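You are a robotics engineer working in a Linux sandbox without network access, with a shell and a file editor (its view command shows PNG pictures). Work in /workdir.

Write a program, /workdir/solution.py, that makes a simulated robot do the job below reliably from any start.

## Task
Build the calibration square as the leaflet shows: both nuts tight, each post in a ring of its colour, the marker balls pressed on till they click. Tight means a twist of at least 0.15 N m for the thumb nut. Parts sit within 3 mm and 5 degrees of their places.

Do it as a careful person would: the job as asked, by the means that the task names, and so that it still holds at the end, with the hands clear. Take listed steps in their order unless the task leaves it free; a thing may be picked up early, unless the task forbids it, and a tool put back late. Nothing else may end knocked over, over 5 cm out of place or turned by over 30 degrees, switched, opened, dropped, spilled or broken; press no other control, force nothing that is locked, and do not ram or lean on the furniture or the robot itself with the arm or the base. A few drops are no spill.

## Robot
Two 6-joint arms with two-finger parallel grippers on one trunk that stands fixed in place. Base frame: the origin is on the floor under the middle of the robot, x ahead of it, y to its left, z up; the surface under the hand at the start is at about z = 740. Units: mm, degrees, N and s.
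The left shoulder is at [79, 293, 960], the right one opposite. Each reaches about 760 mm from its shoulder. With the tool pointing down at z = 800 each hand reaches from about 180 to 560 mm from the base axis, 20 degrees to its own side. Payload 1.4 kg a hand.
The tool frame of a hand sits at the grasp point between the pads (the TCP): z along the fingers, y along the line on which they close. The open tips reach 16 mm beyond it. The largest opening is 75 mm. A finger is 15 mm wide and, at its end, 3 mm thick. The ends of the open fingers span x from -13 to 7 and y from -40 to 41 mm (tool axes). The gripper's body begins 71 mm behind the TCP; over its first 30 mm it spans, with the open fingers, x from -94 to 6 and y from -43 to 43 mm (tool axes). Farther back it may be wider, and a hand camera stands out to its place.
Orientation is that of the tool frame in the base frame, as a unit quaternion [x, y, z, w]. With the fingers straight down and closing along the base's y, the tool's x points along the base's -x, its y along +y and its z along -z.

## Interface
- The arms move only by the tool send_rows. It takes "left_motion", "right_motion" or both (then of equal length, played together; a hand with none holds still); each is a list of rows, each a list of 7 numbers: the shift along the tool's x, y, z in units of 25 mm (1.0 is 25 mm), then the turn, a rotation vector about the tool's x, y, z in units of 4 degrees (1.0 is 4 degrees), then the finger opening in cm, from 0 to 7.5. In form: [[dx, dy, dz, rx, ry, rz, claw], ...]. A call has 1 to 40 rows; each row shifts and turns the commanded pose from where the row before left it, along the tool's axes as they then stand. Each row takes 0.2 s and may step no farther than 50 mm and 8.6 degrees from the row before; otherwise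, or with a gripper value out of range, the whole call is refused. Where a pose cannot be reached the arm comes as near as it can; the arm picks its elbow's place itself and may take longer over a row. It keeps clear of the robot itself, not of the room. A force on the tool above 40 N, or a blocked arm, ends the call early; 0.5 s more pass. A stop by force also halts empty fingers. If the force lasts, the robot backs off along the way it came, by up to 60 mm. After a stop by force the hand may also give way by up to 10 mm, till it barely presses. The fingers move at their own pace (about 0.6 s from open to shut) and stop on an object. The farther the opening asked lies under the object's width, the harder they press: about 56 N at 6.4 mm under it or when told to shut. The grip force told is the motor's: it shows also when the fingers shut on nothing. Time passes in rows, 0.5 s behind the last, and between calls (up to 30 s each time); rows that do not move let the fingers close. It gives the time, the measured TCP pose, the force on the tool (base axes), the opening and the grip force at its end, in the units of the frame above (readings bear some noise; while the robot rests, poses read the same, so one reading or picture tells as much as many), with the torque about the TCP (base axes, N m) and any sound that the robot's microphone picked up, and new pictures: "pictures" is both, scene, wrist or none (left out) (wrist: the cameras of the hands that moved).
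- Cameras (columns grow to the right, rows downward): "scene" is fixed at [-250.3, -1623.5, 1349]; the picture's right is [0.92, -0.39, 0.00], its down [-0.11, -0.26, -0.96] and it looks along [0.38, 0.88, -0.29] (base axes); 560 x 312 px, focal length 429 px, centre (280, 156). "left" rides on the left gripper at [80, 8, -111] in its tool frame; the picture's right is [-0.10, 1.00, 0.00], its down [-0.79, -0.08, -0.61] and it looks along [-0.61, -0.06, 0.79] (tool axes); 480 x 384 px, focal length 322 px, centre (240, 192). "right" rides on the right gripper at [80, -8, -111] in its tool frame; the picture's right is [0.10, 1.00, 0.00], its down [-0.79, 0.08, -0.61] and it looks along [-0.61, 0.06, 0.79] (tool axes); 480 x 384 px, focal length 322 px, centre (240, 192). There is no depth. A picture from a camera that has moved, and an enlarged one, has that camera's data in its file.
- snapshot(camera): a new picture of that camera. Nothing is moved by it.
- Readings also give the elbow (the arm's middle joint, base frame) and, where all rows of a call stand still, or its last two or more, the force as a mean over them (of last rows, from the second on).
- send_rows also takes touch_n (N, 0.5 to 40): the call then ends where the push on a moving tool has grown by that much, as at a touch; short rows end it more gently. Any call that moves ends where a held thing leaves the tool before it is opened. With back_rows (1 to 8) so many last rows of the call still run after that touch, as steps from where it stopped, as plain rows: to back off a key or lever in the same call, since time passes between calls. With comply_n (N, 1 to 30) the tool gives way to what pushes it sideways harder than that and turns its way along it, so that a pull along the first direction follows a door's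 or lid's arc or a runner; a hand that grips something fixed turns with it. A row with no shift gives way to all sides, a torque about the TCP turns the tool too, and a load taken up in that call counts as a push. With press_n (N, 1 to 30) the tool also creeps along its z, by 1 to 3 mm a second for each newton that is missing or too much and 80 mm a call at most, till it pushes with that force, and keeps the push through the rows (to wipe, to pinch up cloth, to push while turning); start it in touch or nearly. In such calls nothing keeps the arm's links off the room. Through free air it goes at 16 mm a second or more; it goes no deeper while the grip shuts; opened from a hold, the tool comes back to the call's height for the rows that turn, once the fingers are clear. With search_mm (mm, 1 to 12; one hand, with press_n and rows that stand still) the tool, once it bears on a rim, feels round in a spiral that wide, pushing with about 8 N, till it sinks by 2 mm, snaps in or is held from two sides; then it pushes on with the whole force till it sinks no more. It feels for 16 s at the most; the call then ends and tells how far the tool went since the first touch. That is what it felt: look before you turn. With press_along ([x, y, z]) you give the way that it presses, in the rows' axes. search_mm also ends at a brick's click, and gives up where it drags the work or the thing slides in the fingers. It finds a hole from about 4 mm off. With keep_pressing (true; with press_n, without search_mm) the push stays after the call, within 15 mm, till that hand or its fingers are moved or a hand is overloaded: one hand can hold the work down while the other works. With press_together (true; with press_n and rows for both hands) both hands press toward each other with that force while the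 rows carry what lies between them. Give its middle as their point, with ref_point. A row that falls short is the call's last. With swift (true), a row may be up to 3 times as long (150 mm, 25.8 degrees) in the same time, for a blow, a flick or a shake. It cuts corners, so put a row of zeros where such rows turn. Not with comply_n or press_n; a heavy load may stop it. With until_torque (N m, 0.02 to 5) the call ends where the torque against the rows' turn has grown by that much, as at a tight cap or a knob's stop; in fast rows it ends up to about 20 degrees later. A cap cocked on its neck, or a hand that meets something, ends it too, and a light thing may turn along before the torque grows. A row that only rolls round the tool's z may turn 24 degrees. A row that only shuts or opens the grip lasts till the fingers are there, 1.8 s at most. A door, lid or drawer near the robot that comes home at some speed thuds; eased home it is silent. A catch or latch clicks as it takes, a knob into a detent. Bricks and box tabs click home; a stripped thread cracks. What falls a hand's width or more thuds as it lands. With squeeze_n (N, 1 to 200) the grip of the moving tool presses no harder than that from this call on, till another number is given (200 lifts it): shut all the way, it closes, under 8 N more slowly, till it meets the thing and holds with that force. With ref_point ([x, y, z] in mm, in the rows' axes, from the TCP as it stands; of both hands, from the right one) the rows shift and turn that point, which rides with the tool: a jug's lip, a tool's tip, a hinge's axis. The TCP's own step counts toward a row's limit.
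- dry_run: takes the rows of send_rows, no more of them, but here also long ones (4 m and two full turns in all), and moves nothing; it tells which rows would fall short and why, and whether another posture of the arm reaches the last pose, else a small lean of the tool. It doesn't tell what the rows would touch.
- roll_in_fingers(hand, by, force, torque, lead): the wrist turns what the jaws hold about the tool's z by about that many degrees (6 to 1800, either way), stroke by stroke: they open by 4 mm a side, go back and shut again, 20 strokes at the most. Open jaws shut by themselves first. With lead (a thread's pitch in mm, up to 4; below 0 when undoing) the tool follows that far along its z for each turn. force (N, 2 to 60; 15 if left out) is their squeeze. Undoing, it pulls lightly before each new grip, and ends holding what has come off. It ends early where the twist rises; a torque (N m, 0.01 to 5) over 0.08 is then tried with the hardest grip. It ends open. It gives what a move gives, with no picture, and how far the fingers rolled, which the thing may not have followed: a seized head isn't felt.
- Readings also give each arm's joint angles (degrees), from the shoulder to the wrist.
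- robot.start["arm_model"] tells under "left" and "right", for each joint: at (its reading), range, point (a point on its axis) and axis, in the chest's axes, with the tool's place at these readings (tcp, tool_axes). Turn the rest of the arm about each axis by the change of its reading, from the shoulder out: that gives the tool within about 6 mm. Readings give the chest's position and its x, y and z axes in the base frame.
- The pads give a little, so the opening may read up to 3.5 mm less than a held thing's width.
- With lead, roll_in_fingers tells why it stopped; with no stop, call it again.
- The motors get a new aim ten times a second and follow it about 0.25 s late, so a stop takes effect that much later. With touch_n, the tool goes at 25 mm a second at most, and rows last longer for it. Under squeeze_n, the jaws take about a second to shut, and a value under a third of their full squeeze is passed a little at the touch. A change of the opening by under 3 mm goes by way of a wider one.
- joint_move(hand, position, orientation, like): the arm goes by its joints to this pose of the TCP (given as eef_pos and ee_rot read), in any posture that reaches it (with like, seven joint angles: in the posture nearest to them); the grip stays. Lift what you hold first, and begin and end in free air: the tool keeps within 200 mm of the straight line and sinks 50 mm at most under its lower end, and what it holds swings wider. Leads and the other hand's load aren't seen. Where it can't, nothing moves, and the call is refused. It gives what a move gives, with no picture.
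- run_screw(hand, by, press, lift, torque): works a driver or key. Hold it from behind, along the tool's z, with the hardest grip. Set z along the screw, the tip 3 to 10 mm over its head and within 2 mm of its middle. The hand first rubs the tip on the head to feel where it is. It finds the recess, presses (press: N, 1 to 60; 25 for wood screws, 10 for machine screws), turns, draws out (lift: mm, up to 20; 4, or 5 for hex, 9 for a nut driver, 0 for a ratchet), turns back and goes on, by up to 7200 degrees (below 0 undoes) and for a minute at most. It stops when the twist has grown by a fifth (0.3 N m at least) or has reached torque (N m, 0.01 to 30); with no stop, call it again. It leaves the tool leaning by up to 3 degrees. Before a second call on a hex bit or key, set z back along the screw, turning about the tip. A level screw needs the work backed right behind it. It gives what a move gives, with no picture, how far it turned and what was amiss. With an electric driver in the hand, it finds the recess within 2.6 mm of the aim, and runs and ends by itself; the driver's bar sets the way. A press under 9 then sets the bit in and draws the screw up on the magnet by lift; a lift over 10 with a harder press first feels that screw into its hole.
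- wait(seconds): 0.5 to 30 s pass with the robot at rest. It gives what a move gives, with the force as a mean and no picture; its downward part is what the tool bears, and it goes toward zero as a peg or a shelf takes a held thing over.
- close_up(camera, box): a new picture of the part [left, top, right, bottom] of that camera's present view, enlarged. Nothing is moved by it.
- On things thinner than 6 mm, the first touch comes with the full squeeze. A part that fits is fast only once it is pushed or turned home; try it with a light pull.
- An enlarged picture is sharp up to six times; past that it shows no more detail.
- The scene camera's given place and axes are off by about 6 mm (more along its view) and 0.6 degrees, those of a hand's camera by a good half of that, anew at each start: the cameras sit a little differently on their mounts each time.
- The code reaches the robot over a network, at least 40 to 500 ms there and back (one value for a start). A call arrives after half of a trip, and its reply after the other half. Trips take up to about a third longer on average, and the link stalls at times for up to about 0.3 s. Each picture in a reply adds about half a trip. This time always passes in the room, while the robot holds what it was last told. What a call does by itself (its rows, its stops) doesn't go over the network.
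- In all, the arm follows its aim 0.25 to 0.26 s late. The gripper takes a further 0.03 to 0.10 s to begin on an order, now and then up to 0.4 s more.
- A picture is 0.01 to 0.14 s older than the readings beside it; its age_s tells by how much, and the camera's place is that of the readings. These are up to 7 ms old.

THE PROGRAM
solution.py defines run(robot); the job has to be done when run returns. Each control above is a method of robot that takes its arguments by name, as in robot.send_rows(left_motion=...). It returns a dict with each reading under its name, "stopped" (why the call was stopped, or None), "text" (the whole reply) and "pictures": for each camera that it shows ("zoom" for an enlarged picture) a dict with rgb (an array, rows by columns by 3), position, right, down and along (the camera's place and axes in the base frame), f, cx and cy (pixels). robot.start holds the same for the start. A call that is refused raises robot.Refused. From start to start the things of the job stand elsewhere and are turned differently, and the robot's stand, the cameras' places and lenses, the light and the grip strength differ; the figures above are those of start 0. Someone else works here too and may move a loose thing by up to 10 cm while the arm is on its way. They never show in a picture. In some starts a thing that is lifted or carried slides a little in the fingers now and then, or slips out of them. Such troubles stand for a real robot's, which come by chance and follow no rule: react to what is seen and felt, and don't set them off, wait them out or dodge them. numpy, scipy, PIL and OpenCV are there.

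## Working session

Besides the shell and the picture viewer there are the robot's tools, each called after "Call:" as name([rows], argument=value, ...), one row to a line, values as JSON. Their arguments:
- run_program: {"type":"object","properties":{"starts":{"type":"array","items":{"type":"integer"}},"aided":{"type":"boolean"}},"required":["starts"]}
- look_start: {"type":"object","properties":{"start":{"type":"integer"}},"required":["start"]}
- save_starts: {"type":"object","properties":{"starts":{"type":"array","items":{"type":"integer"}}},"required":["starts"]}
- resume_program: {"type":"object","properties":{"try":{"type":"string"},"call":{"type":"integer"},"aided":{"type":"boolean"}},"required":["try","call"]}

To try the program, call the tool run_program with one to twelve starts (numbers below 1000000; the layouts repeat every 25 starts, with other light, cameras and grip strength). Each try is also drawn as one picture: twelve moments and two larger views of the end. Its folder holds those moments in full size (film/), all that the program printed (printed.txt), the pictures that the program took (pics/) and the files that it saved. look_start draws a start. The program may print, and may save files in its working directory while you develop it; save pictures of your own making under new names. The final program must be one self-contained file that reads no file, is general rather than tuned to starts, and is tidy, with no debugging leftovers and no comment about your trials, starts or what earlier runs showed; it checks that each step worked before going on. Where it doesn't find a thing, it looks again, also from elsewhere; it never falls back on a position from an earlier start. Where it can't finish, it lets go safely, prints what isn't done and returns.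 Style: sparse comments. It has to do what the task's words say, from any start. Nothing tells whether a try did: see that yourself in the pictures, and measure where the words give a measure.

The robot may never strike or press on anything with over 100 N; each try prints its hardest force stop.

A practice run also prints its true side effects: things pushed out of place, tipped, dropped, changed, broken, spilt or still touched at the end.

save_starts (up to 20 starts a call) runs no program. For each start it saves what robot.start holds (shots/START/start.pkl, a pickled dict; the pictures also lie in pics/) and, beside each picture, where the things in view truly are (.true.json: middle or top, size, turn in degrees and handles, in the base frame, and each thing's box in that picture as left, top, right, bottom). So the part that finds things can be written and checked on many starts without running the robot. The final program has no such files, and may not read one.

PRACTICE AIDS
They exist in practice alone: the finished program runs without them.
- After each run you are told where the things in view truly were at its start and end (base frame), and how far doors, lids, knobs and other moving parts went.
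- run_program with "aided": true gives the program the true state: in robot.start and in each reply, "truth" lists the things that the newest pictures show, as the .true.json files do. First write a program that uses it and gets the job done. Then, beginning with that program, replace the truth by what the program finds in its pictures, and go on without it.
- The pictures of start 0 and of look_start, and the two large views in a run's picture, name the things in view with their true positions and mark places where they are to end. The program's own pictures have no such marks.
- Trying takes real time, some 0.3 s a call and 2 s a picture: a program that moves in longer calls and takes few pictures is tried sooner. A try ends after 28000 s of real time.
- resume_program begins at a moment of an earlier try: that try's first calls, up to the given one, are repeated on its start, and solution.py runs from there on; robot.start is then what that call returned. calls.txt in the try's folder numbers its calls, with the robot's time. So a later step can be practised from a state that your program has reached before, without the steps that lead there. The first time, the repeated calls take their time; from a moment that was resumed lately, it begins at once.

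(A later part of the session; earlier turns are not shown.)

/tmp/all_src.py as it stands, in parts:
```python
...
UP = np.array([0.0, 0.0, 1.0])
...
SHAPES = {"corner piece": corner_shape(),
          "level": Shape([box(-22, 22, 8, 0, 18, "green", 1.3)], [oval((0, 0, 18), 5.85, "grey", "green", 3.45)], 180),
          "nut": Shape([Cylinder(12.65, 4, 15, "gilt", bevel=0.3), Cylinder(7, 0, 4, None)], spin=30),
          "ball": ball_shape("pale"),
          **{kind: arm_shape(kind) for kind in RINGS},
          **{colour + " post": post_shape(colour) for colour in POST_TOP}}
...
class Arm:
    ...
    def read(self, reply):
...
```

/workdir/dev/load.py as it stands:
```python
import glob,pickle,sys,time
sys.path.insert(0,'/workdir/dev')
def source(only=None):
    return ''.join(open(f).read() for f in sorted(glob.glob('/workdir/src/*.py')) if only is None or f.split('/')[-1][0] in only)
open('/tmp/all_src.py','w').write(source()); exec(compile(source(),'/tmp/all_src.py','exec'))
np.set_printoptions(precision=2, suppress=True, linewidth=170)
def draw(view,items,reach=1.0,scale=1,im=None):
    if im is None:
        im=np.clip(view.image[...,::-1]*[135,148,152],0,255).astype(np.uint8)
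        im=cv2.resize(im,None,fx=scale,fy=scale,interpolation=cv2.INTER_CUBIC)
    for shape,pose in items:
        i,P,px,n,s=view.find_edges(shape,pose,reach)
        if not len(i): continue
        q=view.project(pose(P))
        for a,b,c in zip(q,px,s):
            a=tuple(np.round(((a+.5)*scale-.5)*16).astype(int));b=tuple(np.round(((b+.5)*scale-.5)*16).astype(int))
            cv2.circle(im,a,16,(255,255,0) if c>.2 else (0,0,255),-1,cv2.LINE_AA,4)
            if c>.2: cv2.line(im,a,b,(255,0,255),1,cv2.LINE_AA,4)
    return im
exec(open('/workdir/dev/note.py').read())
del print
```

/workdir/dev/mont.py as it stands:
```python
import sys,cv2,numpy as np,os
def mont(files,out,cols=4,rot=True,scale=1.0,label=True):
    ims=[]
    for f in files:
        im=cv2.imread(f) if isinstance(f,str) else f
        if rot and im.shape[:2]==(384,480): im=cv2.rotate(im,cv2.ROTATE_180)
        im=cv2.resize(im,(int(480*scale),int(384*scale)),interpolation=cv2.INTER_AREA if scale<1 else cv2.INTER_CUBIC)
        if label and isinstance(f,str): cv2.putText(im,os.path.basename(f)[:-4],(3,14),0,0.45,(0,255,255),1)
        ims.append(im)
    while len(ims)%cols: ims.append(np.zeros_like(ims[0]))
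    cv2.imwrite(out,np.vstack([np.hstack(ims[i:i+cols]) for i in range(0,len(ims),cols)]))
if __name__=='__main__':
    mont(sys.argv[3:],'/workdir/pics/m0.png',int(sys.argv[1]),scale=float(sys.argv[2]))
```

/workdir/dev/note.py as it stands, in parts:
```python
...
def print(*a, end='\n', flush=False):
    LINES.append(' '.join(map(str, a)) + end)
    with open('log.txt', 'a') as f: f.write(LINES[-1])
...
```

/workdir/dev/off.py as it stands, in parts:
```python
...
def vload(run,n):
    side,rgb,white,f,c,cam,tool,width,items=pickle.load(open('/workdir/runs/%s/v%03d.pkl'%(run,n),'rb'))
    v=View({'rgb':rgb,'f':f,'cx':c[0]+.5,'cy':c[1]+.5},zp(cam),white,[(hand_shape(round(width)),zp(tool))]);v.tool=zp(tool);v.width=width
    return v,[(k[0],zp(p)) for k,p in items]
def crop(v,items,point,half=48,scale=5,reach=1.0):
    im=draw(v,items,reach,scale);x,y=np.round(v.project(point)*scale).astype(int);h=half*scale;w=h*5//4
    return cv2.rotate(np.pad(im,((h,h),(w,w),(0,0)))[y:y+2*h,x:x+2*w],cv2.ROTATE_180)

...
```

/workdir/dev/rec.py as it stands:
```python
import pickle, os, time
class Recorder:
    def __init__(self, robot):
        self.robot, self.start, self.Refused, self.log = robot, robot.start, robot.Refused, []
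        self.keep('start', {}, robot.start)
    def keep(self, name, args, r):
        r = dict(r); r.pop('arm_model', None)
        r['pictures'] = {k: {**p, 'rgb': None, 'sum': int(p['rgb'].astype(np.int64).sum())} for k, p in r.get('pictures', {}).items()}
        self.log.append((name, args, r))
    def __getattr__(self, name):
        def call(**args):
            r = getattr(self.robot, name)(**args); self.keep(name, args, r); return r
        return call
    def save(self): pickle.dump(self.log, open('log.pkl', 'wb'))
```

```bash
cd /workdir; cat src/g_finding.py src/d_parts.py
```

```text
# ---------------------------------------------------------------- finding things

WOOD, HOLDER = -0.3, 7.5
KIT = {"corner piece": 1, "long arm": 1, "short arm": 1, "nut": 2, "level": 2,
       "red post": 2, "blue post": 2, "gold post": 2, "ball": 6}


def ring_samples(x, colour):
    return [((x + 7.8 * c, 7.8 * s, DECK), colour.replace("gold", "gilt")) for c, s, _ in ring_points(4)]


# For each kind: the colour and place of a patch that gives it away, the patch's area, and points of known colour.
SIGNS = {
    "corner piece": ("gilt", (0, 0, DECK), 270, ring_samples(0, "gold") + [
        (p, "steel") for a in (38, 65) for b in (-10, 10) for p in ((a, b, 10), (b, a, 10))]),
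    **{kind: ("blue", (x, 0, DECK), 270, [s for ring in RINGS[kind] for s in ring_samples(*ring)] + [
        ((x, 0, DECK), "dark") for x in (39, 64, 115, 178)]) for kind, x in (("long arm", 200), ("short arm", 95))},
    "level": ("green", (0, 0, 9), 950, [((x, y, 10), "green") for x in (-19, -14, 14, 19) for y in (-5, 5)]),
    "nut": ("gold", (0, 0, 9.5), 600, [(p * 9 + 12 * UP, "gold") for p in ring_points(8)]),
    "ball": ("pale", (0, 0, 17.5), 340, [(p * 6 + 17.5 * UP, "pale") for p in ring_points(8)] + [(3 * UP, "dark")]),
    **{colour + " post": (colour, (0, 0, (SPIGOT + top) / 2), 130 + 6 * (top - SPIGOT),
                          [((0, 0, z), colour) for z in np.linspace(SPIGOT + 3, top - 3, 6)])
       for colour, top in POST_TOP.items()}}


class Thing:
    def __init__(self, kind, pose):
        self.kind, self.shape, self.pose = kind, SHAPES[kind], pose
        self.sightings, self.doubtful = [], False

    @property
    def rest(self):
        return max(RESTS[self.kind], key=lambda rest: rest.R[2, 2] * self.pose.R[2, 2] + norm(rest.R[2, :2])
                   * norm(self.pose.R[2, :2]) if self.shape.spin <= 30 else rest.R[2] @ self.pose.R[2])

    @property
    def evidence(self):
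        return sum(support - 0.5 for *_, support in self.sightings)

    @property
    def floor(self):
        """The height of what it rests on."""
        return self.middle[2] - self.rest(self.shape.middle)[2]

    @property
    def perched(self):
        return self.floor > TABLE + 12 or "post" in self.kind and 5 < abs(self.pose.lean - 90) < 60

    @property
    def middle(self):
        return self.pose(self.shape.middle)


class Look(View):
    """A hand camera's picture with the arm's readings."""

    def __init__(self, arm, reply):
        super().__init__(reply["pictures"][arm.side], None, arm.white)
        self.arm, self.q, self.slack, self.width = arm, arm.q, arm.slack, arm.width
        self.error, self.decks = np.zeros(6), []
        self.refresh()

    def camera_for(self, errors):
        return self.arm.tool_at(self.q, self.slack, errors) * self.arm.eye(errors)

    def refresh(self):
        self.camera = self.camera_for(self.arm.errors).nudged(self.error)
        self.tool = self.camera * self.arm.eye().inverse
        self.screens = [(hand_shape(round(self.width)), self.tool)]

    def patches(self, colour):
        """Middles and areas (pixels) of the patches of a colour."""
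        soft = cv2.GaussianBlur(self.image, (0, 0), 0.8)
        match = likeness(soft, colour) > 0.45
        if colour == "pale":
            match &= tint(soft) > 0.08
            depth = cv2.distanceTransform(match.astype(np.uint8), cv2.DIST_L2, 5)
            rows, columns = np.nonzero((depth > 3.5) & (depth == ndimage.maximum_filter(depth, 13)))
            return [(np.array([c, r]), np.pi * depth[r, c] ** 2) for r, c in zip(rows, columns)]
        _, _, stats, middles = cv2.connectedComponentsWithStats(match.astype(np.uint8))
        return [(middle, area) for middle, area in zip(middles[1:], stats[1:, 4]) if area > 15]

    def spots(self, pixel, height, may_be_held):
        """Where a point at some height over the bench, the holder or the square can be."""
        at, higher = self.on_plane(pixel, TABLE + height), self.on_plane(pixel, TABLE + height + DECK)
        around = self.sample(self.project(at - (height - 8) * UP + 16 * ring_points(12)))
        if may_be_held and np.median(tint(around)) < WOOD:
            at = self.on_plane(pixel, TABLE + height + HOLDER)
        return [at] + [higher] * any(solid.distance(deck.pose.local(higher - (height + 5) * UP)) < 0
                                     for deck in self.decks for solid in deck.shape.solids)

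    def guesses(self, kind):
        """For each patch that may belong to this kind, the likely resting poses."""
        colour, anchor, usual, samples = SIGNS[kind]
        shape, colours = SHAPES[kind], np.array([c for _, c in samples])
        for pixel, area in self.patches(colour):
            poses = []
            for rest, at in [(rest, at) for rest in RESTS[kind] for at in self.spots(pixel, rest(anchor)[2], shape.spin == 0)]:
                if not (on_bench(at) and 0.3 < area * (self.camera.local(at)[2] / self.f) ** 2 / usual < 2.4):
                    continue
                yaws = np.arange(0, 360, 2.0) if shape.spin > 30 or 10 < rest.lean < 170 else [0]
                points = rest([p for p, _ in samples]) - rest(anchor)
                rgb = self.sample(self.project(at + np.array([points @ rz(yaw).T for yaw in yaws])))
                score = sum(likeness(rgb[:, colours == c], c).sum(1) for c in set(colours)) / len(points)
                best = np.argmax(ndimage.gaussian_filter1d(score, 3, mode="wrap"))
                if score[best] > 0.6:
                    ends = (0, 180) if "post" in kind and rest.lean > 10 else (0,)
                    poses += [Pose(at, rz(yaws[best] + end)) * Pose(-rest(anchor)) * rest for end in ends]
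            yield poses


def without_spin(thing, pose, before):
    """The pose, but for a round thing turned about its own axis as it was before."""
    return Pose(pose.p, swing(before.R[:, 2], pose.R[:, 2]) @ before.R) if thing.shape.spin <= 30 else pose


def on_bench(p):
    return 150 < p[0] < 780 and -700 < p[1] < 560


def measure(looks, kind, pose, reach, others=(), loose=1.0, share=0.4, needed=None):
    """The fit of a resting thing near a pose, or None if it isn't there."""
    shape = SHAPES[kind]
    spread = [2 * reach, 2 * reach, loose * (4 if shape.spin == 0 else 1.5), 0.7 * loose, 0.7 * loose,
              15 if shape.spin <= 30 else 1.5 * reach]
    fit = Fit(looks, shape, pose, spread, reach, others)
    needed = needed or (0.74 if kind == "corner piece" else 0.6)  # one of its plates alone fits when it is turned
    good = fit.support > needed and fit.count >= 30 and fit.shown > share
    return fit if good and (kind != "level" or all(bubble_agrees(look, fit.pose) for look in looks)) else None


def bubble_agrees(look, pose):
    """A level shows its bubble on top only if it is upright."""
    top = pose(9 * UP)[None] + 8.5 * UP
    green = likeness(look.sample(look.project(top)), "green")[0]
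    return green > 0.5 if pose.lean > 20 else green < 0.95 or not look.sees(top)[0]


def upside_down(look, kind, pose):
    """Whether a post is the other way round, by the width of the bare metal on the end that faces the camera."""
    top, eye = POST_TOP[kind.split()[0]], pose.local(look.camera.p)
    upper = eye[2] > (SPIGOT + top) / 2
    out = np.arange(-2, 3, 0.5)[:, None, None]
    lines = np.linspace(-5.5, 5.5, 45)[:, None] * unit(cross(UP, eye)) + (top + out if upper else SPIGOT - out) * UP
    rgb = look.sample(look.project(pose(lines))) + 0.03
    colour = np.ptp(rgb, axis=2) / rgb.max(2)
    rim = np.minimum(colour[:, :6].max(1), colour[:, -6:].max(1))
    widths = 0.25 * (1 - ramp(colour / (rim[:, None] + 0.01), 0.35, 0.8)).sum(1)
    width = widths[rim > max(0.7 * colour.max(), 0.3)].max(initial=0) * look.sees(pose(lines[4])).all()
    note("stub", width, upper)
    return width > 7.2 if upper else 3.5 < width < 6.6


def end_for_end(kind, pose):
    return pose * Pose((SPIGOT + POST_TOP[kind.split()[0]]) * UP, ry(180))


def calibrate(arms, things, rounds=3, resting=True):
    """Fits the arms' errors and the things' poses to all sightings."""
    count = len(Arm.USUAL)
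    size = count * len(arms) + 6 * len(things)
    looks = {}
    for i, thing in enumerate(things):
        for look, relative, information, _ in thing.sightings:
            looks.setdefault(look, []).append((i, relative, information))
    for _ in range(rounds):
        H, g, solved = np.zeros((size, size)), np.zeros(size), []
        for k, arm in enumerate(arms):
            own = k * count + np.arange(count)
            H[own, own], g[own] = Arm.SPREAD ** -2, (Arm.USUAL - arm.errors) / Arm.SPREAD ** 2
        for i, thing in enumerate(things):
            own, off = count * len(arms) + 6 * i + np.arange(6), thing.floor - TABLE
            lean = np.degrees(cross(UP, thing.pose.R @ thing.rest.R[2]))
            stiff = 1 / np.square([100, 100, 30, 15, 15, 50] if thing.perched or not resting else
                                  [100, 100, 5 if thing.shape.spin == 0 else 0.1, 0.05, 0.05, 50])
            H[own, own], g[own] = stiff, -stiff * [0, 0, off, lean[0], lean[1], 0]
        for look, sightings in looks.items():
            arm, camera = look.arm, look.camera_for(look.arm.errors)
            free = arms.index(arm) * count + np.arange(count) if arm in arms else np.arange(0)
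            slope = np.reshape([look.camera_for(arm.errors + e).minus(camera) / 0.01
                                for e in 0.01 * np.eye(len(free))], (-1, 6)).T
            both, A, b = np.kron(np.eye(2), camera.R), np.zeros((size + 6, size + 6)), np.zeros(size + 6)
            for i, relative, information in sightings:
                seen, known = camera * relative, things[i].pose * Pose(things[i].shape.middle)
                miss = seen.minus(known)
                if things[i].shape.spin <= 30:
                    miss[3:] = np.degrees(cross(known.R[:, 2], seen.R[:, 2]))
                lever = np.eye(6)
                lever[:3, 3:] = np.radians(cross(np.eye(3), seen.p - camera.p)).T
                weight, left = both @ information @ both.T, miss + lever @ look.error
                weight = weight / (1 + left @ weight @ left / 25) ** 0.75
                used = np.r_[free, count * len(arms) + 6 * i + np.arange(6), size + np.arange(6)]
                J = np.hstack([lever @ slope, -np.eye(6), lever])
                A[np.ix_(used, used)] += J.T @ weight @ J
                b[used] -= J.T @ weight @ miss
            own = np.linalg.inv(A[size:, size:] + np.diag(np.repeat([0.25, 0.07], 3) ** -2.0))
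            H += A[:size, :size] - A[:size, size:] @ own @ A[size:, :size]
            g += b[:size] - A[:size, size:] @ own @ b[size:]
            solved.append((look, own @ b[size:], own @ A[size:, :size]))
        step = np.linalg.solve(H, g)
        for k, arm in enumerate(arms):
            arm.errors = arm.errors + step[k * count:(k + 1) * count]
        for thing, move in zip(things, step[count * len(arms):].reshape(-1, 6)):
            centre = Pose(thing.shape.middle)
            thing.pose = (thing.pose * centre).nudged(move) * centre.inverse
        for look, alone, coupled in solved:
            look.error = alone - coupled @ step


def add_sighting(thing, look, fit):
    both = np.kron(np.eye(2), look.camera.R)
    relative = look.camera.inverse * fit.pose * Pose(thing.shape.middle)
    thing.sightings.append((look, relative, both.T @ fit.information @ both, fit.support))


def triangulate(thing, looks, others):
    """Fits a thing that may lie at any height and slope."""
    for reach in (9, 5, 3):
        for look in looks:
            fit = Fit([look], thing.shape, thing.pose, [6, 6, 6, 12, 12, 12], reach, others)
            if fit.support > 0.6 and fit.count >= 20:
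                add_sighting(thing, look, fit)
        if len(thing.sightings) > 1:
            before = thing.pose
            calibrate((), [thing], resting=False)
            thing.pose = without_spin(thing, thing.pose, before)
        note("triangulated", len(thing.sightings), thing.middle, thing.pose.lean)
        thing.sightings = []


def spot(look, things, reach, kinds=KIT, fresh=True):
    """Finds things in a picture, and adds them or their sightings to the list."""
    look.refresh()
    for kind in kinds:
        shape, known, seen = SHAPES[kind], [thing for thing in things if thing.kind == kind], []
        starts = [[t.pose] for t in known if look.sees(t.middle[None])[0]]
        for poses in starts + (list(look.guesses(kind)) if fresh else []):
            if not poses or any(norm(look.project(poses[0](shape.middle)) - pixel) < 12 for pixel in seen):
                continue
            best = None
            for pose in poses:
                fit = measure([look], kind, pose, reach, loose=reach / 2)
                if fit and (best is None or fit.support > best.support + 0.03):
                    best = fit
                if best and best.support > 0.9 and best.pose.lean < 10:
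                    break
            if best:
                found = Thing(kind, best.pose)
                seen.append(look.project(found.middle))
                ray = unit(found.middle - look.camera.p)
                gaps = [norm(cross(t.middle - found.middle, ray)) + 0.3 * norm(t.middle - found.middle)
                        + 0.5 * angle_between(t.pose.R[:, 2], found.pose.R[:, 2]) for t in known]
                if not gaps or min(gaps) > 4 * reach:
                    known.append(found)
                    things.append(found)
                    gaps.append(0)
                thing = known[np.argmin(gaps)]
                if not (thing.sightings and thing.sightings[-1][0] is look):
                    add_sighting(thing, look, best)


def overlap(a, b):
    return min(solid.distance(a.pose.local(b.middle)) for solid in a.shape.solids) < 5


def weed(things, spare=0):
    """Keeps the best seen things of each kind."""
    kept = []
    for thing in sorted(things, key=lambda t: -t.evidence * (1.5 - t.pose.lean / 180 + (t.shape.spin == 360))):
        if (thing.sightings and -4 < thing.floor - TABLE < 24 and not any(overlap(k, thing) for k in kept)
                and sum(k.kind == thing.kind for k in kept) < KIT[thing.kind] + spare):
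            kept.append(thing)
    return kept


def balance(looks):
    """Takes each camera's white from the middle of the bench."""
    points = np.array(list(itertools.product(range(320, 560, 8), range(-440, 300, 8), [TABLE])))
    for arm in {look.arm for look in looks}:
        own = [look for look in looks if look.arm is arm]
        rgb = np.vstack([look.sample(look.project(points))[look.sees(points, grow=8)] for look in own])
        ratio = np.median(rgb[np.abs(tint(rgb) - np.median(tint(rgb))) < 0.05], 0)
        arm.white = arm.white * ratio
        for look in own:
            look.image /= ratio


def find_things(arms, looks):
    """Finds the parts in the pictures, and the arms' errors along with them."""
    things = []
    for i, look in enumerate(looks):
        spot(look, things, 7 if sum(other.arm is look.arm for other in looks[:i]) < 5 else 5)
        calibrate(arms, things, 2)
        things = weed(things, 3)
    return recount(looks, things, arms)


def recount(looks, things, arms=(), kinds=KIT):
    """Seeks things in all pictures, then keeps those that several pictures agree on."""
    for spare in (8, 0):
        for thing in things:
            thing.sightings = []
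        for look in looks:
            spot(look, things, 3, kinds, fresh=spare > 0)
        calibrate(arms, things)
        things = weed(things, spare)
    return things


# ---------------------------------------------------------------- the kit

DECK = 20.0
DOWEL, STUD, STUD_TOP, THREAD = 26.0, 52.0, 32.0, 25.5
SPIGOT, SOCKET, PIN = 10.0, 11.0, 7.0
RINGS = {"long arm": [(95, "red"), (200, "blue"), (250, "red")], "short arm": [(95, "blue"), (195, "gold")]}
POCKET, POCKET_DEPTH = {"long arm": 147.5, "short arm": 145.0}, 7.0
LENGTH = {"long arm": 270.0, "short arm": 215.0}
POST_TOP = {"red": 32.0, "blue": 50.0, "gold": 72.0}
WEIGHT = {"corner piece": (2.0, (15, 15, 7)), "long arm": (3.3, (155, 0, 10)), "short arm": (2.4, (126, 0, 10))}


def ring_marks(x, colour, ground):
    colour = colour.replace("gold", "gilt")
    return [oval((x, 0, DECK), 10.55, colour, ground), oval((x, 0, DECK), 5.0, "hole", colour)]


def corner_shape():
    solids = [box(-16, 16, 16, 0, DECK, None)]
    for yaw in (0, 90):
        solids.append(box(16, 72, 16, 0, 10, None, yaw=yaw))
        solids += [Cylinder(3, 10, top, None, rz(yaw)[:2, 0] * x) for x, top in ((DOWEL, 18), (STUD, STUD_TOP))]
    tops = [strip(-15.8, 15.8, -15.8, 15.8, DECK, "steel", "any"), strip(15, 71.8, -15.8, 15.8, 10, "steel", "any"),
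            strip(-15.8, 15.8, 15, 71.8, 10, "steel", "any")]
    return Shape(solids, tops + ring_marks(0, "gold", "steel"))


def arm_shape(kind):
    end, pocket = LENGTH[kind], POCKET[kind]
    marks = [mark for x, colour in RINGS[kind] for mark in ring_marks(x, colour, "dark")]
    marks += [strip(76, end - 4, y - 1.25, y + 1.25, DECK, "pale", "dark") for y in (-12.5, 12.5)]
    marks += [oval((x, 0, DECK), 3.55, "hole", "dark") for x in (DOWEL, STUD)]
    marks.append(strip(pocket - 22.7, pocket + 22.7, -8.7, 8.7, DECK, "hole", "dark"))
    return Shape([box(17, 73, 16, 10, DECK, "dark", 0.7), box(73, end, 16, 0, DECK, "dark", 0.7)], marks)


def post_shape(colour, body=Cylinder, prefix=""):
    top = POST_TOP[colour]
    return Shape([body(6.5, SPIGOT, top, prefix + colour, bevel=0.3), Cylinder(4, 0, SPIGOT, None),
                  Cylinder(2.5, top, top + PIN, None)], spin=0)


def ball_shape(colour):
    return Shape([Sphere(10.5, 17.5, colour), Cylinder(7, 0, 10, "dark", bevel=0.3)], spin=0)


SHAPES = {"corner piece": corner_shape(),
          "level": Shape([box(-22, 22, 8, 0, 18, "green", 1.3)], [oval((0, 0, 18), 5.85, "grey", "green", 3.45)], 180),
          "nut": Shape([Cylinder(12.65, 4, 15, "gilt", bevel=0.3), Cylinder(7, 0, 4, None)], spin=30),
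          "ball": ball_shape("pale"),
          **{kind: arm_shape(kind) for kind in RINGS},
          **{colour + " post": post_shape(colour) for colour in POST_TOP}}
SHADED = {**SHAPES, "ball": ball_shape("grey")}
HELD = {**SHADED, **{colour + " post": post_shape(colour, Rims, "shaded ") for colour in POST_TOP}}
SEATED = {**SHADED, **{colour + " post": Shape(post_shape(colour).solids + [Backdrop(11.2, SOCKET - 0.2, SOCKET, colour)], spin=0)
                       for colour in POST_TOP}}

# The ways a part can lie on the bench, upright first.
RESTS = {**{kind: [Pose()] for kind in SHAPES},
         "level": [Pose(), Pose((0, 0, 8), rx(90)), Pose((0, 0, 8), rx(-90)), Pose(18 * UP, rx(180))],
         "ball": [Pose(), Pose(10.5 * UP, ry(78)) * Pose(-17.5 * UP)],
         **{colour + " post": [Pose(), Pose(6.5 * UP, ry(90))] for colour in POST_TOP}}
```

```bash
cd /workdir; cat src/i_planning.py; cat dev/t8.py dev/off.py dev/t_c.py dev/t_a.py
```

```text
# ---------------------------------------------------------------- choosing grasps and ways

FLAT = ("corner piece", *RINGS)

# Point between the pads, turn of the closing line, width there, the point's place along the fingers, and a cost.
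GRASPS = {
    "corner piece": [(point, turn + flip, 32, 10, 0.0) for point, turn in (((27, 0, 9), 0), ((0, 27, 9), 90))
                     for flip in (0, 180)],
    **{kind: [((x, 0, 11), flip, 32, 8, (x - 100) / 70) for x in range(100, int(LENGTH[kind]), 27) for flip in (0, 180)]
       + [((x, 0, 15), flip, 32, 10, 2.0) for x in (30, 60) for flip in (0, 180)] for kind in RINGS},
    "nut": [((0, 0, 11), 0, 25.5, 10, 0.0)],
    "level": [((0, 0, 16), 0, 16, 11, 0.0), ((0, 0, 16), 90, 44, 11, 1.5)]
             + [((0, 0, 9), turn, 44, 10, 2.0) for turn in (90, 270)],
    "ball": [((0, 0, 17.5), 0, 21, 9, 0.0)],
    **{colour + " post": [((0, 0, z), 0, 13, 6, z / 100) for z in sorted({25, min(top - 7, 43)})]
       + [((0, 0, z), 0, 13, 6, 1.5) for z in (17, 34, 54, 65) if z < top - 5]
       for colour, top in POST_TOP.items()}}
TIP_ENDS = np.array([(-4.5, 0, 16), (6, 0, 16)])
LEEWAY = 13


def variants(kind, pose):
    """The poses that look the same."""
    if SHAPES[kind].spin == 0 and pose.lean > 20:
        return [pose]
    return [pose * Pose(R=rz(a)) for a in range(0, 360, SHAPES[kind].spin or 15)]


def clearance(cloud, tool, opening, floor=TABLE):
    """How much room the hand has, beyond what its bulkier parts need anyway."""
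    near = tool.local(cloud)
    near = near[(np.abs(near - [0, 0, -110]) < [130, 85, 160]).all(1)]
    solids = hand_shape(round(opening)).solids + WRIST_SHAPE.solids
    return min(min(solid.distance(near).min(initial=40), tool(solid.corners)[:, 2].min() - floor + 6) - need
               for solid, need in zip(solids, (0, 1, 0, 1, 7, 9, 9)))


def clear_of_body(aim):
    """Whether the robot would let the hand be aimed there."""
    near = aim.local(ROBOT_BODY)
    return all(solid.distance(near).min() > 12 for solid in hand_shape(40).solids + WRIST_SHAPE.solids[:1])


def load_clearance(cloud, shape, pose):
    near = pose.local(cloud)
    near = near[((near > shape.corners.min(0) - 30) & (near < shape.corners.max(0) + 30)).all(1)]
    return min([solid.distance(near).min(initial=30) for solid in shape.solids]
               + [pose(shape.corners)[:, 2].min() - TABLE])


def strain(q):
    edge = np.minimum(q - LOWEST, HIGHEST - q)
    return 0.4 * ramp(-edge, -15, -3).sum() + ramp(-q[2], -45, -12) + 0.002 * abs(q[4]) + 0.001 * abs(q[5])


def stance(arm, poses, hold, opening, rise, cloud, floor):
    """The cost and the best of a part's equal poses for one hold."""
    options, best = [], (np.inf, None)
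    for pose in poses:
        tool = pose * hold
        q = arm.joints_for(tool, margin=3)
        above = None if q is None else arm.joints_for(tool.raised(rise), margin=2)
        if above is not None:
            failures = sum(norm(miss[:3]) < 25 and norm(miss[3:]) < 20 for miss in map(tool.minus, arm.failed_at))
            options.append(((strain(q) + strain(above)) / 2 + 0.7 * failures, pose))
    for cost, pose in sorted(options, key=lambda option: option[0]):
        if cost >= best[0]:
            break
        gap = clearance(cloud, pose * hold, opening, floor)
        if gap > 1.5 and cost + 0.3 * max(5 - gap, 0) < best[0]:
            best = cost + 0.3 * max(5 - gap, 0), pose
    return best


def glance(tool):
    """How far from straight down the hand's camera looks."""
    return angle_between(tool.R @ [-0.61, 0, 0.79], -UP)


def slanted_holds():
    """Holds on a standing ball with one finger lower than the other, which reach farther out."""
    point, _, width, _, _ = GRASPS["ball"][0]
    for tilt, roll in itertools.product((-24, -30, -36, -42), (-108, -90, -60, -35, 35, 60, 90, 108)):
        yield Pose(point, ry(tilt) @ DOWN @ rz(roll)) * Pose((-0.75, 0, -12)), width, 3 + abs(tilt * roll) / 2000


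def holds(kind, start, goal, floors):
    """Poses of the tool on the part that point downward at both ends, with width and cost."""
    lying = SHAPES[kind].spin == 0 and start.lean > 20
    if kind == "ball" and not lying and goal.lean < 20:
        yield from slanted_holds()
    for point, turn, width, bite, cost in GRASPS[kind]:
        for tilt, flip in itertools.product(range(-180, 180, 3), (0, 180) if lying else (0,)):
            hold = Pose(point, rz(turn + flip) @ ry(tilt) @ DOWN) * Pose((-0.75, 0, -bite))
            tools = [start * hold, goal * hold]
            leans = [180 - tool.lean for tool in tools]
            if max(leans) > 55 or max(abs(tool.R[2, 1]) for tool in tools) > 0.15 or max(leans) < 29 and tilt % 12:
                continue
            back = max(0, *[(floor + 1.5 - tool(TIP_ENDS)[:, 2].min()) / -tool.R[2, 2]
                            for tool, floor in zip(tools, floors)])
            if bite + back < 15:
                yield hold * Pose((0, 0, -back)), width, cost + (sum(leans) / 70) ** 1.5 + ramp(glance(tools[1]), 65, 90)


class Move:
    def __init__(self, cost, arm, thing, start, goal, hold, width, rise):
        self.cost, self.arm, self.thing, self.start, self.goal = cost, arm, thing, start, goal
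        self.hold, self.width, self.rise = hold, width, rise


class Drag(Move):
    """Draws a thing over the bench with the shut fingers behind it."""

    def __init__(self, arm, thing, start, hold, shift):
        super().__init__(0, arm, thing, start, None, hold, -LEEWAY, 42)
        self.shift, tool = shift, start * hold
        self.reached = all(arm.joints_for(pose, margin=3) is not None for pose in (tool, tool.shifted(shift)))
        self.cost = stance(arm, [start], hold, 0, self.rise, start(surface(thing.kind)), TABLE)[0]

    def swept(self):
        """The poses that the thing slides through."""
        thing, pose = self.thing, self.start
        spread = surface(thing.kind)[:, :2].var(0).sum()
        for _ in range(8):
            middle = pose(thing.shape.middle)
            lever = cross(UP, (pose * self.hold)(16 * UP) - middle)
            step = np.linalg.solve(np.eye(3) + np.outer(lever, lever) / spread, self.shift / 8)
            pose = pose.turned(rz(np.degrees(lever @ step / spread)), middle).shifted(step)
            yield pose

    def room(self, cloud):
        """How near the hand or the thing comes to some points. It may slide along what it touches."""
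        tool = (self.start * self.hold).raised(5 if self.thing.kind in FLAT else 1)
        gaps = [load_clearance(cloud + 30 * UP, self.thing.shape, pose.raised(30)) for pose in (self.start, *self.swept())]
        return min([clearance(cloud, tool.shifted(part * self.shift), 0) for part in np.linspace(0, 1, 7)]
                   + [min(gaps) + max(3.5 - gaps[0], 0)])


def drags(arm, thing):
    """The ways in which an arm can hook a flat thing."""
    for (point, turn, width, *_), start in itertools.product(GRASPS[thing.kind], variants(thing.kind, thing.pose)):
        edge = Pose(point, rz(turn)) * Pose((0, width / 2, 0))
        edge.p[2] = max(solid.corners[:, 2].max() for solid in thing.shape.solids if solid.distance(edge.p) < 1.5)
        way = -(start * edge).R[:, 1]
        if way @ unit(arm.base - start(point)) < 0.5:
            continue
        for lean, slant, roll in itertools.product((20, 30, 38, 44, 50), (-20, 0, 20), (10, -10, 170, 190)):
            for beyond in range(6, 28, 3):
                hold = edge * Pose((0, beyond, -7), rz(slant) @ rx(lean) @ DOWN @ rz(roll)) * Pose(-16 * UP)
                drag = Drag(arm, thing, start, hold, 80 * way)
                drag.cost += lean / 50 + abs(slant) / 100
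                if not drag.reached or drag.cost < np.inf:
                    yield from [drag] * drag.reached
                    break


def nudges(arm, thing):
    """The ways in which an arm can push a small thing along."""
    own, outward = thing.pose(surface(thing.kind)), rz(heading(thing.middle - arm.base))
    points = [point for point, *_ in GRASPS[thing.kind]] if "post" in thing.kind else [thing.shape.middle]
    for point, way in itertools.product(thing.pose(points), ring_points(12)):
        behind = own[np.abs((own - point) @ cross(UP, way)) < 7]
        behind = behind[np.argmin(behind @ way)]
        tip = np.r_[(point + way * (way @ (behind - point)))[:2], max(behind[2] - 3, TABLE + 3)]
        for lean, roll in itertools.product((0, 20, 35, 45, 52), (0, -50, 50, -100, 100)):
            for beyond in (8, 13, 19):
                tool = Pose(tip - beyond * way, outward @ ry(-lean) @ DOWN @ rz(roll)) * Pose(-16 * UP)
                drag = Drag(arm, thing, thing.pose, thing.pose.inverse * tool, (beyond + 45) * way)
                drag.cost += lean / 50 + norm(cross(point - thing.middle, way)) / 40
                if not drag.reached or drag.cost < np.inf:
                    yield from [drag] * drag.reached
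                    break


def reach_cost(arm, points):
    """A rough cost of working at points."""
    r = norm(np.asarray(points)[..., :2] - arm.base[:2])
    return ramp(r, 440, 520) * 0.5 + ramp(r, 500, 530) * 0.3 + ramp(r, 520, 640) + 9 * (r > 730)


def carry_cost(arms, a, b):
    here, there = np.broadcast_arrays(*[np.stack([reach_cost(arm, p) for arm in arms], -1) for p in (a, b)])
    return np.minimum((here + there).min(-1), 1.6 + here.min(-1) + there.min(-1))


def route(arm, goal, cloud, opening):
    """Stops from the arm's aim to the joints goal that keep the hand and its load clear."""
    def lifted(q, height, tuck):
        up = arm.joints_for(arm.tool_at(q).raised(height)) if height else q
        if up is None:
            up, tuck = q, max(tuck, height / 250)
        stops = [] if up is q else [up]
        return stops + [up + tuck * ([up[0], 5, 100, 75, 0, up[5]] - up)] if tuck else stops

    def gap_at(q):
        tool = arm.tool_at(q)
        load = load_clearance(cloud, arm.held.shape, tool * arm.grip) if arm.held else np.inf
        return min(clearance(cloud, tool, opening), load)

    start, best = arm.aim + arm.sag(arm.aim), (-np.inf, None)
    heights = np.array([arm.tool_at(q).p[2] for q in (start, goal)])
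    ends = gap_at(start), gap_at(goal)
    for lift, tuck in ((None, 0), (0, 0), (20, 0), (45, 0), (20, 0.3), (75, 0), (60, 0.3), (60, 0.6), (90, 1)):
        rises = (0, 0) if lift is None else np.clip(min(heights.max(), heights.min() + 60) + lift - heights, 0, 100)
        stops = [start, *lifted(start, rises[0], tuck), *lifted(goal, rises[1], tuck)[::-1], goal]
        worst = np.inf
        for a, b in zip(stops, stops[1:]):
            for q in np.linspace(a, b, int(np.abs((b - a) * [1, 1, 1, 0.6, 0.5, 0.5]).max() / 2) + 2)[1:]:
                apart = [np.abs(q - end)[[0, 4, 5]].max() for end in (start, goal)]
                need = min(12, *[max(gap, 0) - 0.5 + far for gap, far in zip(ends, apart)])
                worst = min(worst, gap_at(q) - need)
                if worst < min(best[0], 0):
                    break
        if worst >= 0:
            return stops[1:]
        best = max(best, (worst, stops[1:]), key=lambda option: option[0])
    if best[0] < -7:
        raise Trouble("no free way")
    return best[1]
exec(open('off.py').read())
import glob,re,time
def last(run): return max(int(re.findall(r'ck(\d+)',f)[0]) for f in glob.glob('/workdir/runs/%s/ck*.pkl'%run))
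def tell(job,t):
    t0=time.time()
    try: m=job.aside(t)
    except Trouble as e: print(e,'%.0fs'%(time.time()-t0));return
    a=m.start*m.hold
    print(type(m).__name__,m.thing.kind,m.arm.side,a(16*UP).round(),'lean',round(180-a.lean),'q',m.arm.joints_for(a).round(),'->',m.shift if isinstance(m,Drag) else (m.goal.p.round(),round(m.goal.lean)),round(m.cost,2),'%.0fs'%(time.time()-t0))
    return m
if __name__=='__main__':
  for run,mid,yaw,lean in (('049_start35',(338,-92,758),None,72),('049_start39',(332,72,758),None,70)):
    job,_,_=offline(run,last(run));t=[t for t in job.loose if t.kind=='gold post' and t.pose.lean>20][0]
    print(t.middle,t.pose.lean,t.pose.R[:,2],job.places[0].pose.p,job.places[0].pose.yaw)
    if run[-2:]=='39':
        t.pose=t.pose.turned(rotation(t.pose.R[:,1]*-18),t.middle);t.pose=t.pose.shifted(np.array([326,75,758])-t.middle);print(t.pose.R[:,2],t.pose.p)
    tell(job,t)
    if run[-2:]=='35': t=[t for t in job.loose if t.kind=='blue post'][0];print(t.middle);tell(job,t)
exec(open('/workdir/dev/load.py').read())
exec(open('/workdir/dev/rec.py').read()); exec(open('/workdir/dev/hooks.py').read())
class Dummy: start={}
def offline(run,call): return restore(Dummy(),'/workdir/runs/%s/ck%d.pkl'%(run,call))

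from mont import mont
def vload(run,n):
    side,rgb,white,f,c,cam,tool,width,items=pickle.load(open('/workdir/runs/%s/v%03d.pkl'%(run,n),'rb'))
    v=View({'rgb':rgb,'f':f,'cx':c[0]+.5,'cy':c[1]+.5},zp(cam),white,[(hand_shape(round(width)),zp(tool))]);v.tool=zp(tool);v.width=width
    return v,[(k[0],zp(p)) for k,p in items]
def crop(v,items,point,half=48,scale=5,reach=1.0):
    im=draw(v,items,reach,scale);x,y=np.round(v.project(point)*scale).astype(int);h=half*scale;w=h*5//4
    return cv2.rotate(np.pad(im,((h,h),(w,w),(0,0)))[y:y+2*h,x:x+2*w],cv2.ROTATE_180)

def note(*a):
    print('', *[str(np.round(x, 2 if np.ndim(x) == 0 else 1).tolist()).replace(', ', ' ') if isinstance(x, (float, np.ndarray)) else x for x in a if not (isinstance(x, dict) and not x)], flush=True)

import random
def run(robot):
    job, move, place = begin(robot, RESUME)
    rng = random.Random(int(robot.start['pictures']['scene']['rgb'].sum())) if not RESUME else None
    todo = ['level'] * (rng.random() < 0.5) + rng.sample(['red post', 'blue post', 'gold post'], 2) if rng else []
    put = job.put
    def dropping(arm, goal, place):
        if arm.held.kind in todo and place:
            todo.remove(arm.held.kind)
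            q = arm.must_reach((goal * arm.grip.inverse).raised(45))
            job.park(job.arms[arm is job.arms[0]])
            path = arm.through(route(arm, q, job.bench.cloud(job.besides(arm.held)), arm.width))
            cut = max(1, int(len(path) * rng.choice([0, 0.1, 0.3, 0.5, 0.7])))
            if arm.held.kind == 'level':
                q = path[:cut][-1]; q = arm.must_reach(arm.tool_at(q).raised(25)); q[4] += -45 if q[4] > 0 else 45
                arm.follow(path[:cut]); path = arm.through([q]); cut = len(path)
            arm.follow(path[:cut]); arm.follow(path[cut:cut + 3] or [arm.aim], arm.width + 8); arm.set_opening(0); arm.set_opening(0)
            note('LETFALL', arm.held.kind, arm.tool.p)
            raise Stopped('the held thing left the tool')
        return put(arm, goal, place)
    job.put = dropping
    try:
        done = job.build()
        checkpoint(job)
        note('RESULT', done, job.undone())
        job.finish()
    except Exception: print(traceback.format_exc()); builtins.print(traceback.format_exc()[-500:])
    finally: job.robot.save(); summary()
RESUME = None

def run(robot):
    job, move, place = begin(robot, RESUME)
    try:
        if move:
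            advance = job.advance
            def once():
                job.advance = advance; job.transfer(move, place); return True
            job.advance = once
        done = job.build()
        checkpoint(job)
        note('RESULT', done, job.undone())
        job.finish()
    except Exception: print(traceback.format_exc()); builtins.print(traceback.format_exc()[-500:])
    finally: job.robot.save(); summary()
RESUME = None
```

```bash
cd /workdir; ls runs | tail -12; grep -n "LETFALL\|MOVE\|TROUBLE\|stub\|found\|triang\|^ seen\|RESULT" runs/050_start52/log.txt | sed -n 30,110p | cut -c1-170
```

```text
049_start43
049_start67
050_start41
050_start44
050_start51
050_start52
050_start53
050_start54
050_start56
050_start57
050_start58
050_start60
240:[v52][ck637 1514s] MOVE red post right place [464.2 -167.0 740.0] [404.2 -101.6 749.0] 0.26 0.0
241:[v53][v54] TROUBLE: the red post is not where it should be 
242: triangulated 3 [428.9 -201.0 747.6] 89.7
243: triangulated 3 [428.9 -201.0 747.6] 89.77
244: triangulated 3 [428.9 -201.0 747.6] 89.67
245: found red post [415.1 -214.8 746.5] 134.56 90.0 2
246:[ck651 1552s] MOVE red post right aside [415.1 -214.8 746.5] [369.8 -343.1 746.5] 0.46 6.0
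248: stub 4.231783 False
249: TROUBLE: the red post lies the other way round 
250:[ck656 1591s] MOVE red post right place [444.5 -185.1 746.5] [559.2 -105.3 749.0] 2.08 48.0
252: stub 5.442243 False
253: TROUBLE: the red post lies the other way round 
254:[ck661 1602s] MOVE red post right place [444.5 -184.2 746.5] [559.2 -105.3 749.0] 2.78 48.0
256: stub 5.482794 False
257: TROUBLE: the red post lies the other way round 
258:[ck666 1610s] MOVE red post right place [444.1 -184.8 746.5] [559.2 -105.3 749.0] 3.48 48.0
260: stub 5.416585 False
261: TROUBLE: the red post lies the other way round 
262:[ck671 1619s] MOVE red post right place [444.0 -184.5 746.5] [559.2 -105.3 749.0] 4.18 48.0
264: stub 5.40774 False
265: TROUBLE: the red post lies the other way round 
266:[ck676 1628s] MOVE red post right place [443.9 -184.8 746.5] [559.2 -105.3 749.0] 4.88 48.0
268: stub 5.572534 False
269: TROUBLE: the red post lies the other way round 
270:[ck681 1637s] MOVE red post right place [444.4 -184.3 746.5] [559.2 -105.3 749.0] 5.58 48.0
272: stub 5.436496 False
273: TROUBLE: the red post lies the other way round 
274:[ck686 1646s] MOVE red post right place [444.3 -184.4 746.5] [559.2 -105.3 749.0] 6.28 48.0
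276: stub 5.4989743 False
277: TROUBLE: the red post lies the other way round 
278:[ck691 1655s] MOVE red post right place [444.3 -184.7 746.5] [559.2 -105.3 749.0] 6.98 48.0
280: stub 5.4889894 False
281: TROUBLE: the red post lies the other way round 
282:[ck696 1664s] MOVE red post right place [444.6 -184.6 746.5] [559.2 -105.3 749.0] 7.68 48.0
284: stub 5.5597696 False
285: TROUBLE: the red post lies the other way round 
286:[ck701 1673s] MOVE red post right place [444.2 -184.4 746.5] [559.2 -105.3 749.0] 8.38 48.0
288: stub 5.410579 False
289: TROUBLE: the red post lies the other way round 
290:[ck703 1679s] RESULT False ['red post not in place', 'blue post not in place', 'red post not in place', 'ball not in place', 'ball not in place', 'ball not in place',
```

```bash
cd /workdir; grep -n "LETFALL\|MOVE\|TROUBLE\|stub\|found\|triang\|^ seen\|RESULT\|REGRIP" runs/050_start53/log.txt | awk '/LETFALL red/{f=1} f' | head -70 | cut -c1-170
```

```text
97:[ck446 1089s] LETFALL red post [407.9 -106.6 844.4]
98: TROUBLE: the held thing left the tool 
99: triangulated 3 [480.1 -101.3 747.0] 91.06
100: triangulated 3 [480.1 -101.3 747.0] 90.98
101: triangulated 3 [480.1 -101.3 747.0] 91.14
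102: found red post [473.3 -83.0 746.5] -160.67 90.0 2
103:[ck460 1127s] MOVE blue post right place [519.0 -219.9 747.5] [363.3 -0.8 749.0] 0.34 0.0
112:[v26][ck478 1170s] MOVE gold post right place [519.9 -265.0 747.5] [269.1 1.7 749.0] 0.36 0.0
115:[ck483 1187s] LETFALL gold post [352.4 -48.9 831.3]
116: TROUBLE: the held thing left the tool 
117: triangulated 3 [368.6 -54.2 747.3] 90.48
118: triangulated 3 [368.7 -54.4 747.1] 90.39
119: triangulated 3 [369.0 -54.7 747.4] 89.93
120: found gold post [394.5 -84.8 746.5] -151.55 90.0 2
121:[ck497 1229s] MOVE gold post right place [520.7 -310.0 747.5] [269.1 1.7 749.0] 0.39 0.0
131:[v31] found ball [477.1 -138.7 746.9] 156.69 78.0 2
132:[ck516 1280s] MOVE blue post right place [475.8 -311.0 747.5] [266.6 -198.4 749.0] 0.28 0.0
141:[v34][ck531 1316s] MOVE red post right place [216.4 -137.7 740.0] [268.7 -249.1 749.0] 0.47 12.0
150:[v37][ck546 1351s] MOVE gold post left aside [394.5 -84.8 746.5] [399.5 80.0 746.5] 0.36 6.0
152: stub 5.1060452 True
157:[v40][ck560 1406s] MOVE gold post left place [398.0 82.2 746.5] [463.1 0.4 749.0] 2.09 48.0
159: stub 0.0 True
167:[v43][ck577 1450s] MOVE red post right aside [473.3 -83.0 746.5] [499.5 -420.0 746.5] 0.46 6.0
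169: stub 6.454393 True
174:[v46][ck590 1517s] MOVE red post right place [499.7 -420.2 746.5] [268.0 -94.2 749.0] 2.2 48.0
176: stub 5.448981 True
179:[v48] REGRIP [0.8 0.0 5.6 -0.0 12.3 -0.0] 0.87
187:[v50] REGRIP [-0.9 -0.1 1.5 -0.0 -0.5 -0.0] 1.0
195:[v52] REGRIP [-0.3 0.0 0.4 -0.0 -0.2 -0.0] 1.0
203:[v54] REGRIP [-0.1 -0.0 0.2 -0.0 -0.1 -0.0] 1.0
211:[v56] REGRIP [-0.1 0.0 0.1 -0.0 0.0 -0.0] 1.0
219:[v58] REGRIP [-0.1 -0.0 0.1 -0.0 -0.0 -0.0] 1.0
227:[v60] REGRIP [-0.1 -0.0 0.1 -0.0 -0.0 -0.0] 1.0
235:[v62] REGRIP [-0.0 -0.0 0.0 -0.0 -0.0 -0.0] 1.0
243:[v64] REGRIP [-0.0 -0.0 0.0 -0.0 0.0 -0.0] 1.0
250: TROUBLE: the red post does not go in 
253:[v66] triangulated 3 [252.5 -329.2 746.7] 90.11
254: triangulated 3 [252.5 -329.2 746.7] 90.15
255: triangulated 3 [252.5 -329.2 746.7] 90.08
256: found red post [233.6 -324.5 746.5] 78.92 90.0 2
257:[ck746 1844s] MOVE red post right aside [233.6 -324.5 746.5] [489.8 -403.1 746.5] 0.86 18.0
259: stub 0.004924059 False
264:[v69][ck758 1904s] MOVE red post right place [489.5 -402.8 746.5] [267.8 -93.7 749.0] 3.17 48.0
266: stub 8.729719 True
267: TROUBLE: the red post lies the other way round 
268:[ck763 1919s] MOVE red post right aside [467.2 -442.0 746.5] None 0.75 0.0
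270: stub 4.6749935 False
271: TROUBLE: the red post lies the other way round 
272:[ck768 1945s] MOVE red post right aside [467.5 -441.3 746.5] None 0.76 0.0
274: stub 0.0 True
275: TROUBLE: out of reach 
276:[ck773 1976s] MOVE red post right aside [487.3 -405.5 746.5] [499.5 -420.0 746.5] 0.43 6.0
278: stub 8.496237 True
279: TROUBLE: the red post lies the other way round 
280:[ck778 2008s] MOVE red post right aside [468.9 -439.8 746.5] None 0.87 0.0
282: stub 7.891817 True
283: TROUBLE: the red post lies the other way round 
284:[ck783 2034s] MOVE red post right aside [467.4 -442.2 746.5] None 1.08 0.0
286: stub 4.5194016 False
287: TROUBLE: the red post lies the other way round 
288:[ck788 2065s] MOVE red post right aside [468.7 -442.1 746.5] None 0.81 0.0
290: stub 0.0 True
291: TROUBLE: out of reach 
292:[ck793 2093s] MOVE red post right aside [486.5 -404.4 746.5] [316.9 -390.2 746.5] 0.78 18.0
294: stub 4.6227884 True
299:[v79][ck805 2145s] MOVE red post right place [317.4 -391.6 746.5] [267.8 -93.7 749.0] 3.02 48.0
301: stub 8.731655 True
302: TROUBLE: the red post lies the other way round 
303:[ck810 2156s] MOVE red post right aside [277.2 -413.8 746.5] None 0.04 0.0
305: stub 7.704156 True
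```

```bash
cd /workdir; grep -n "red post" runs/050_start52/log.txt | head -12 | cut -c1-150; sed -n 244,260p runs/050_start52/log.txt | cut -c1-150; cd dev; cat > t10.py <<'E'
exec(open('off.py').read())
import sys
run=sys.argv[1]; ims=[]
for n in map(int,sys.argv[2:]):
    v,items=vload(run,n)
    print(n,[(k,p.p.round(1),p.R[:,2].round(2)) for k,p in items][:1], v.camera.p.round())
    k,p=items[0]
    sh=SHAPES[k] if isinstance(k,str) else k
    ims.append(crop(v,items,p(25*UP),half=60,scale=4))
rows=[np.hstack(ims[i:i+3]+[ims[0]*0]*(3-len(ims[i:i+3]))) for i in range(0,len(ims),3)]
from PIL import Image
Image.fromarray(np.vstack(rows)).save('/workdir/pics/m0.png')
E
python t10.py 050_start52 55 56 57 2>&1 | tail; grep -n "def draw" -A14 *.py | head -40
```

```text
190:[v41][ck541 1257s] MOVE red post right place [600.5 -536.3 740.0] [406.0 -103.4 749.0] 1.16 30.0
194: LETFALL red post [432.7 -120.4 868.7]
199: found red post [512.3 -161.4 746.5] 116.54 90.0 2
240:[v52][ck637 1514s] MOVE red post right place [464.2 -167.0 740.0] [404.2 -101.6 749.0] 0.26 0.0
241:[v53][v54] TROUBLE: the red post is not where it should be 
245: found red post [415.1 -214.8 746.5] 134.56 90.0 2
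246:[ck651 1552s] MOVE red post right aside [415.1 -214.8 746.5] [369.8 -343.1 746.5] 0.46 6.0
249: TROUBLE: the red post lies the other way round 
250:[ck656 1591s] MOVE red post right place [444.5 -185.1 746.5] [559.2 -105.3 749.0] 2.08 48.0
253: TROUBLE: the red post lies the other way round 
254:[ck661 1602s] MOVE red post right place [444.5 -184.2 746.5] [559.2 -105.3 749.0] 2.78 48.0
257: TROUBLE: the red post lies the other way round 
 triangulated 3 [428.9 -201.0 747.6] 89.67
 found red post [415.1 -214.8 746.5] 134.56 90.0 2
[ck651 1552s] MOVE red post right aside [415.1 -214.8 746.5] [369.8 -343.1 746.5] 0.46 6.0
[v55] seen [-0.2 -0.0 -0.1 -0.0 0.0 0.1] 0.97 65
 stub 4.231783 False
 TROUBLE: the red post lies the other way round 
[ck656 1591s] MOVE red post right place [444.5 -185.1 746.5] [559.2 -105.3 749.0] 2.08 48.0
[v56] seen [-2.2 -1.3 -0.3 -0.0 0.0 -0.9] 0.72 55
 stub 5.442243 False
 TROUBLE: the red post lies the other way round 
[ck661 1602s] MOVE red post right place [444.5 -184.2 746.5] [559.2 -105.3 749.0] 2.78 48.0
[v57] seen [-2.5 -2.7 -0.3 -0.0 0.0 -1.0] 0.64 49
 stub 5.482794 False
 TROUBLE: the red post lies the other way round 
[ck666 1610s] MOVE red post right place [444.1 -184.8 746.5] [559.2 -105.3 749.0] 3.48 48.0
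[v58] seen [-2.2 -1.9 -0.3 -0.0 0.0 -1.2] 0.74 56
 stub 5.416585 False
Traceback (most recent call last):
  File "/workdir/dev/t10.py", line 9, in <module>
    ims.append(crop(v,items,p(25*UP),half=60,scale=4))
               ~~~~^^^^^^^^^^^^^^^^^^^^^^^^^^^^^^^^^^
  File "<string>", line 12, in crop
  File "<string>", line 12, in draw
  File "/tmp/all_src.py", line 392, in find_edges
    points, tangents, out, inner, outer, keep = shape.edges(pose.local(self.camera.p))
                                                ^^^^^^^^^^^
AttributeError: 'str' object has no attribute 'edges'
load.py:7:def draw(view,items,reach=1.0,scale=1,im=None):
load.py-8-    if im is None:
load.py-9-        im=np.clip(view.image[...,::-1]*[135,148,152],0,255).astype(np.uint8)
load.py-10-        im=cv2.resize(im,None,fx=scale,fy=scale,interpolation=cv2.INTER_CUBIC)
load.py-11-    for shape,pose in items:
load.py-12-        i,P,px,n,s=view.find_edges(shape,pose,reach)
load.py-13-        if not len(i): continue
load.py-14-        q=view.project(pose(P))
load.py-15-        for a,b,c in zip(q,px,s):
load.py-16-            a=tuple(np.round(((a+.5)*scale-.5)*16).astype(int));b=tuple(np.round(((b+.5)*scale-.5)*16).astype(int))
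load.py-17-            cv2.circle(im,a,16,(255,255,0) if c>.2 else (0,0,255),-1,cv2.LINE_AA,4)
load.py-18-            if c>.2: cv2.line(im,a,b,(255,0,255),1,cv2.LINE_AA,4)
load.py-19-    return im
load.py-20-exec(open('/workdir/dev/note.py').read())
load.py-21-del print
```

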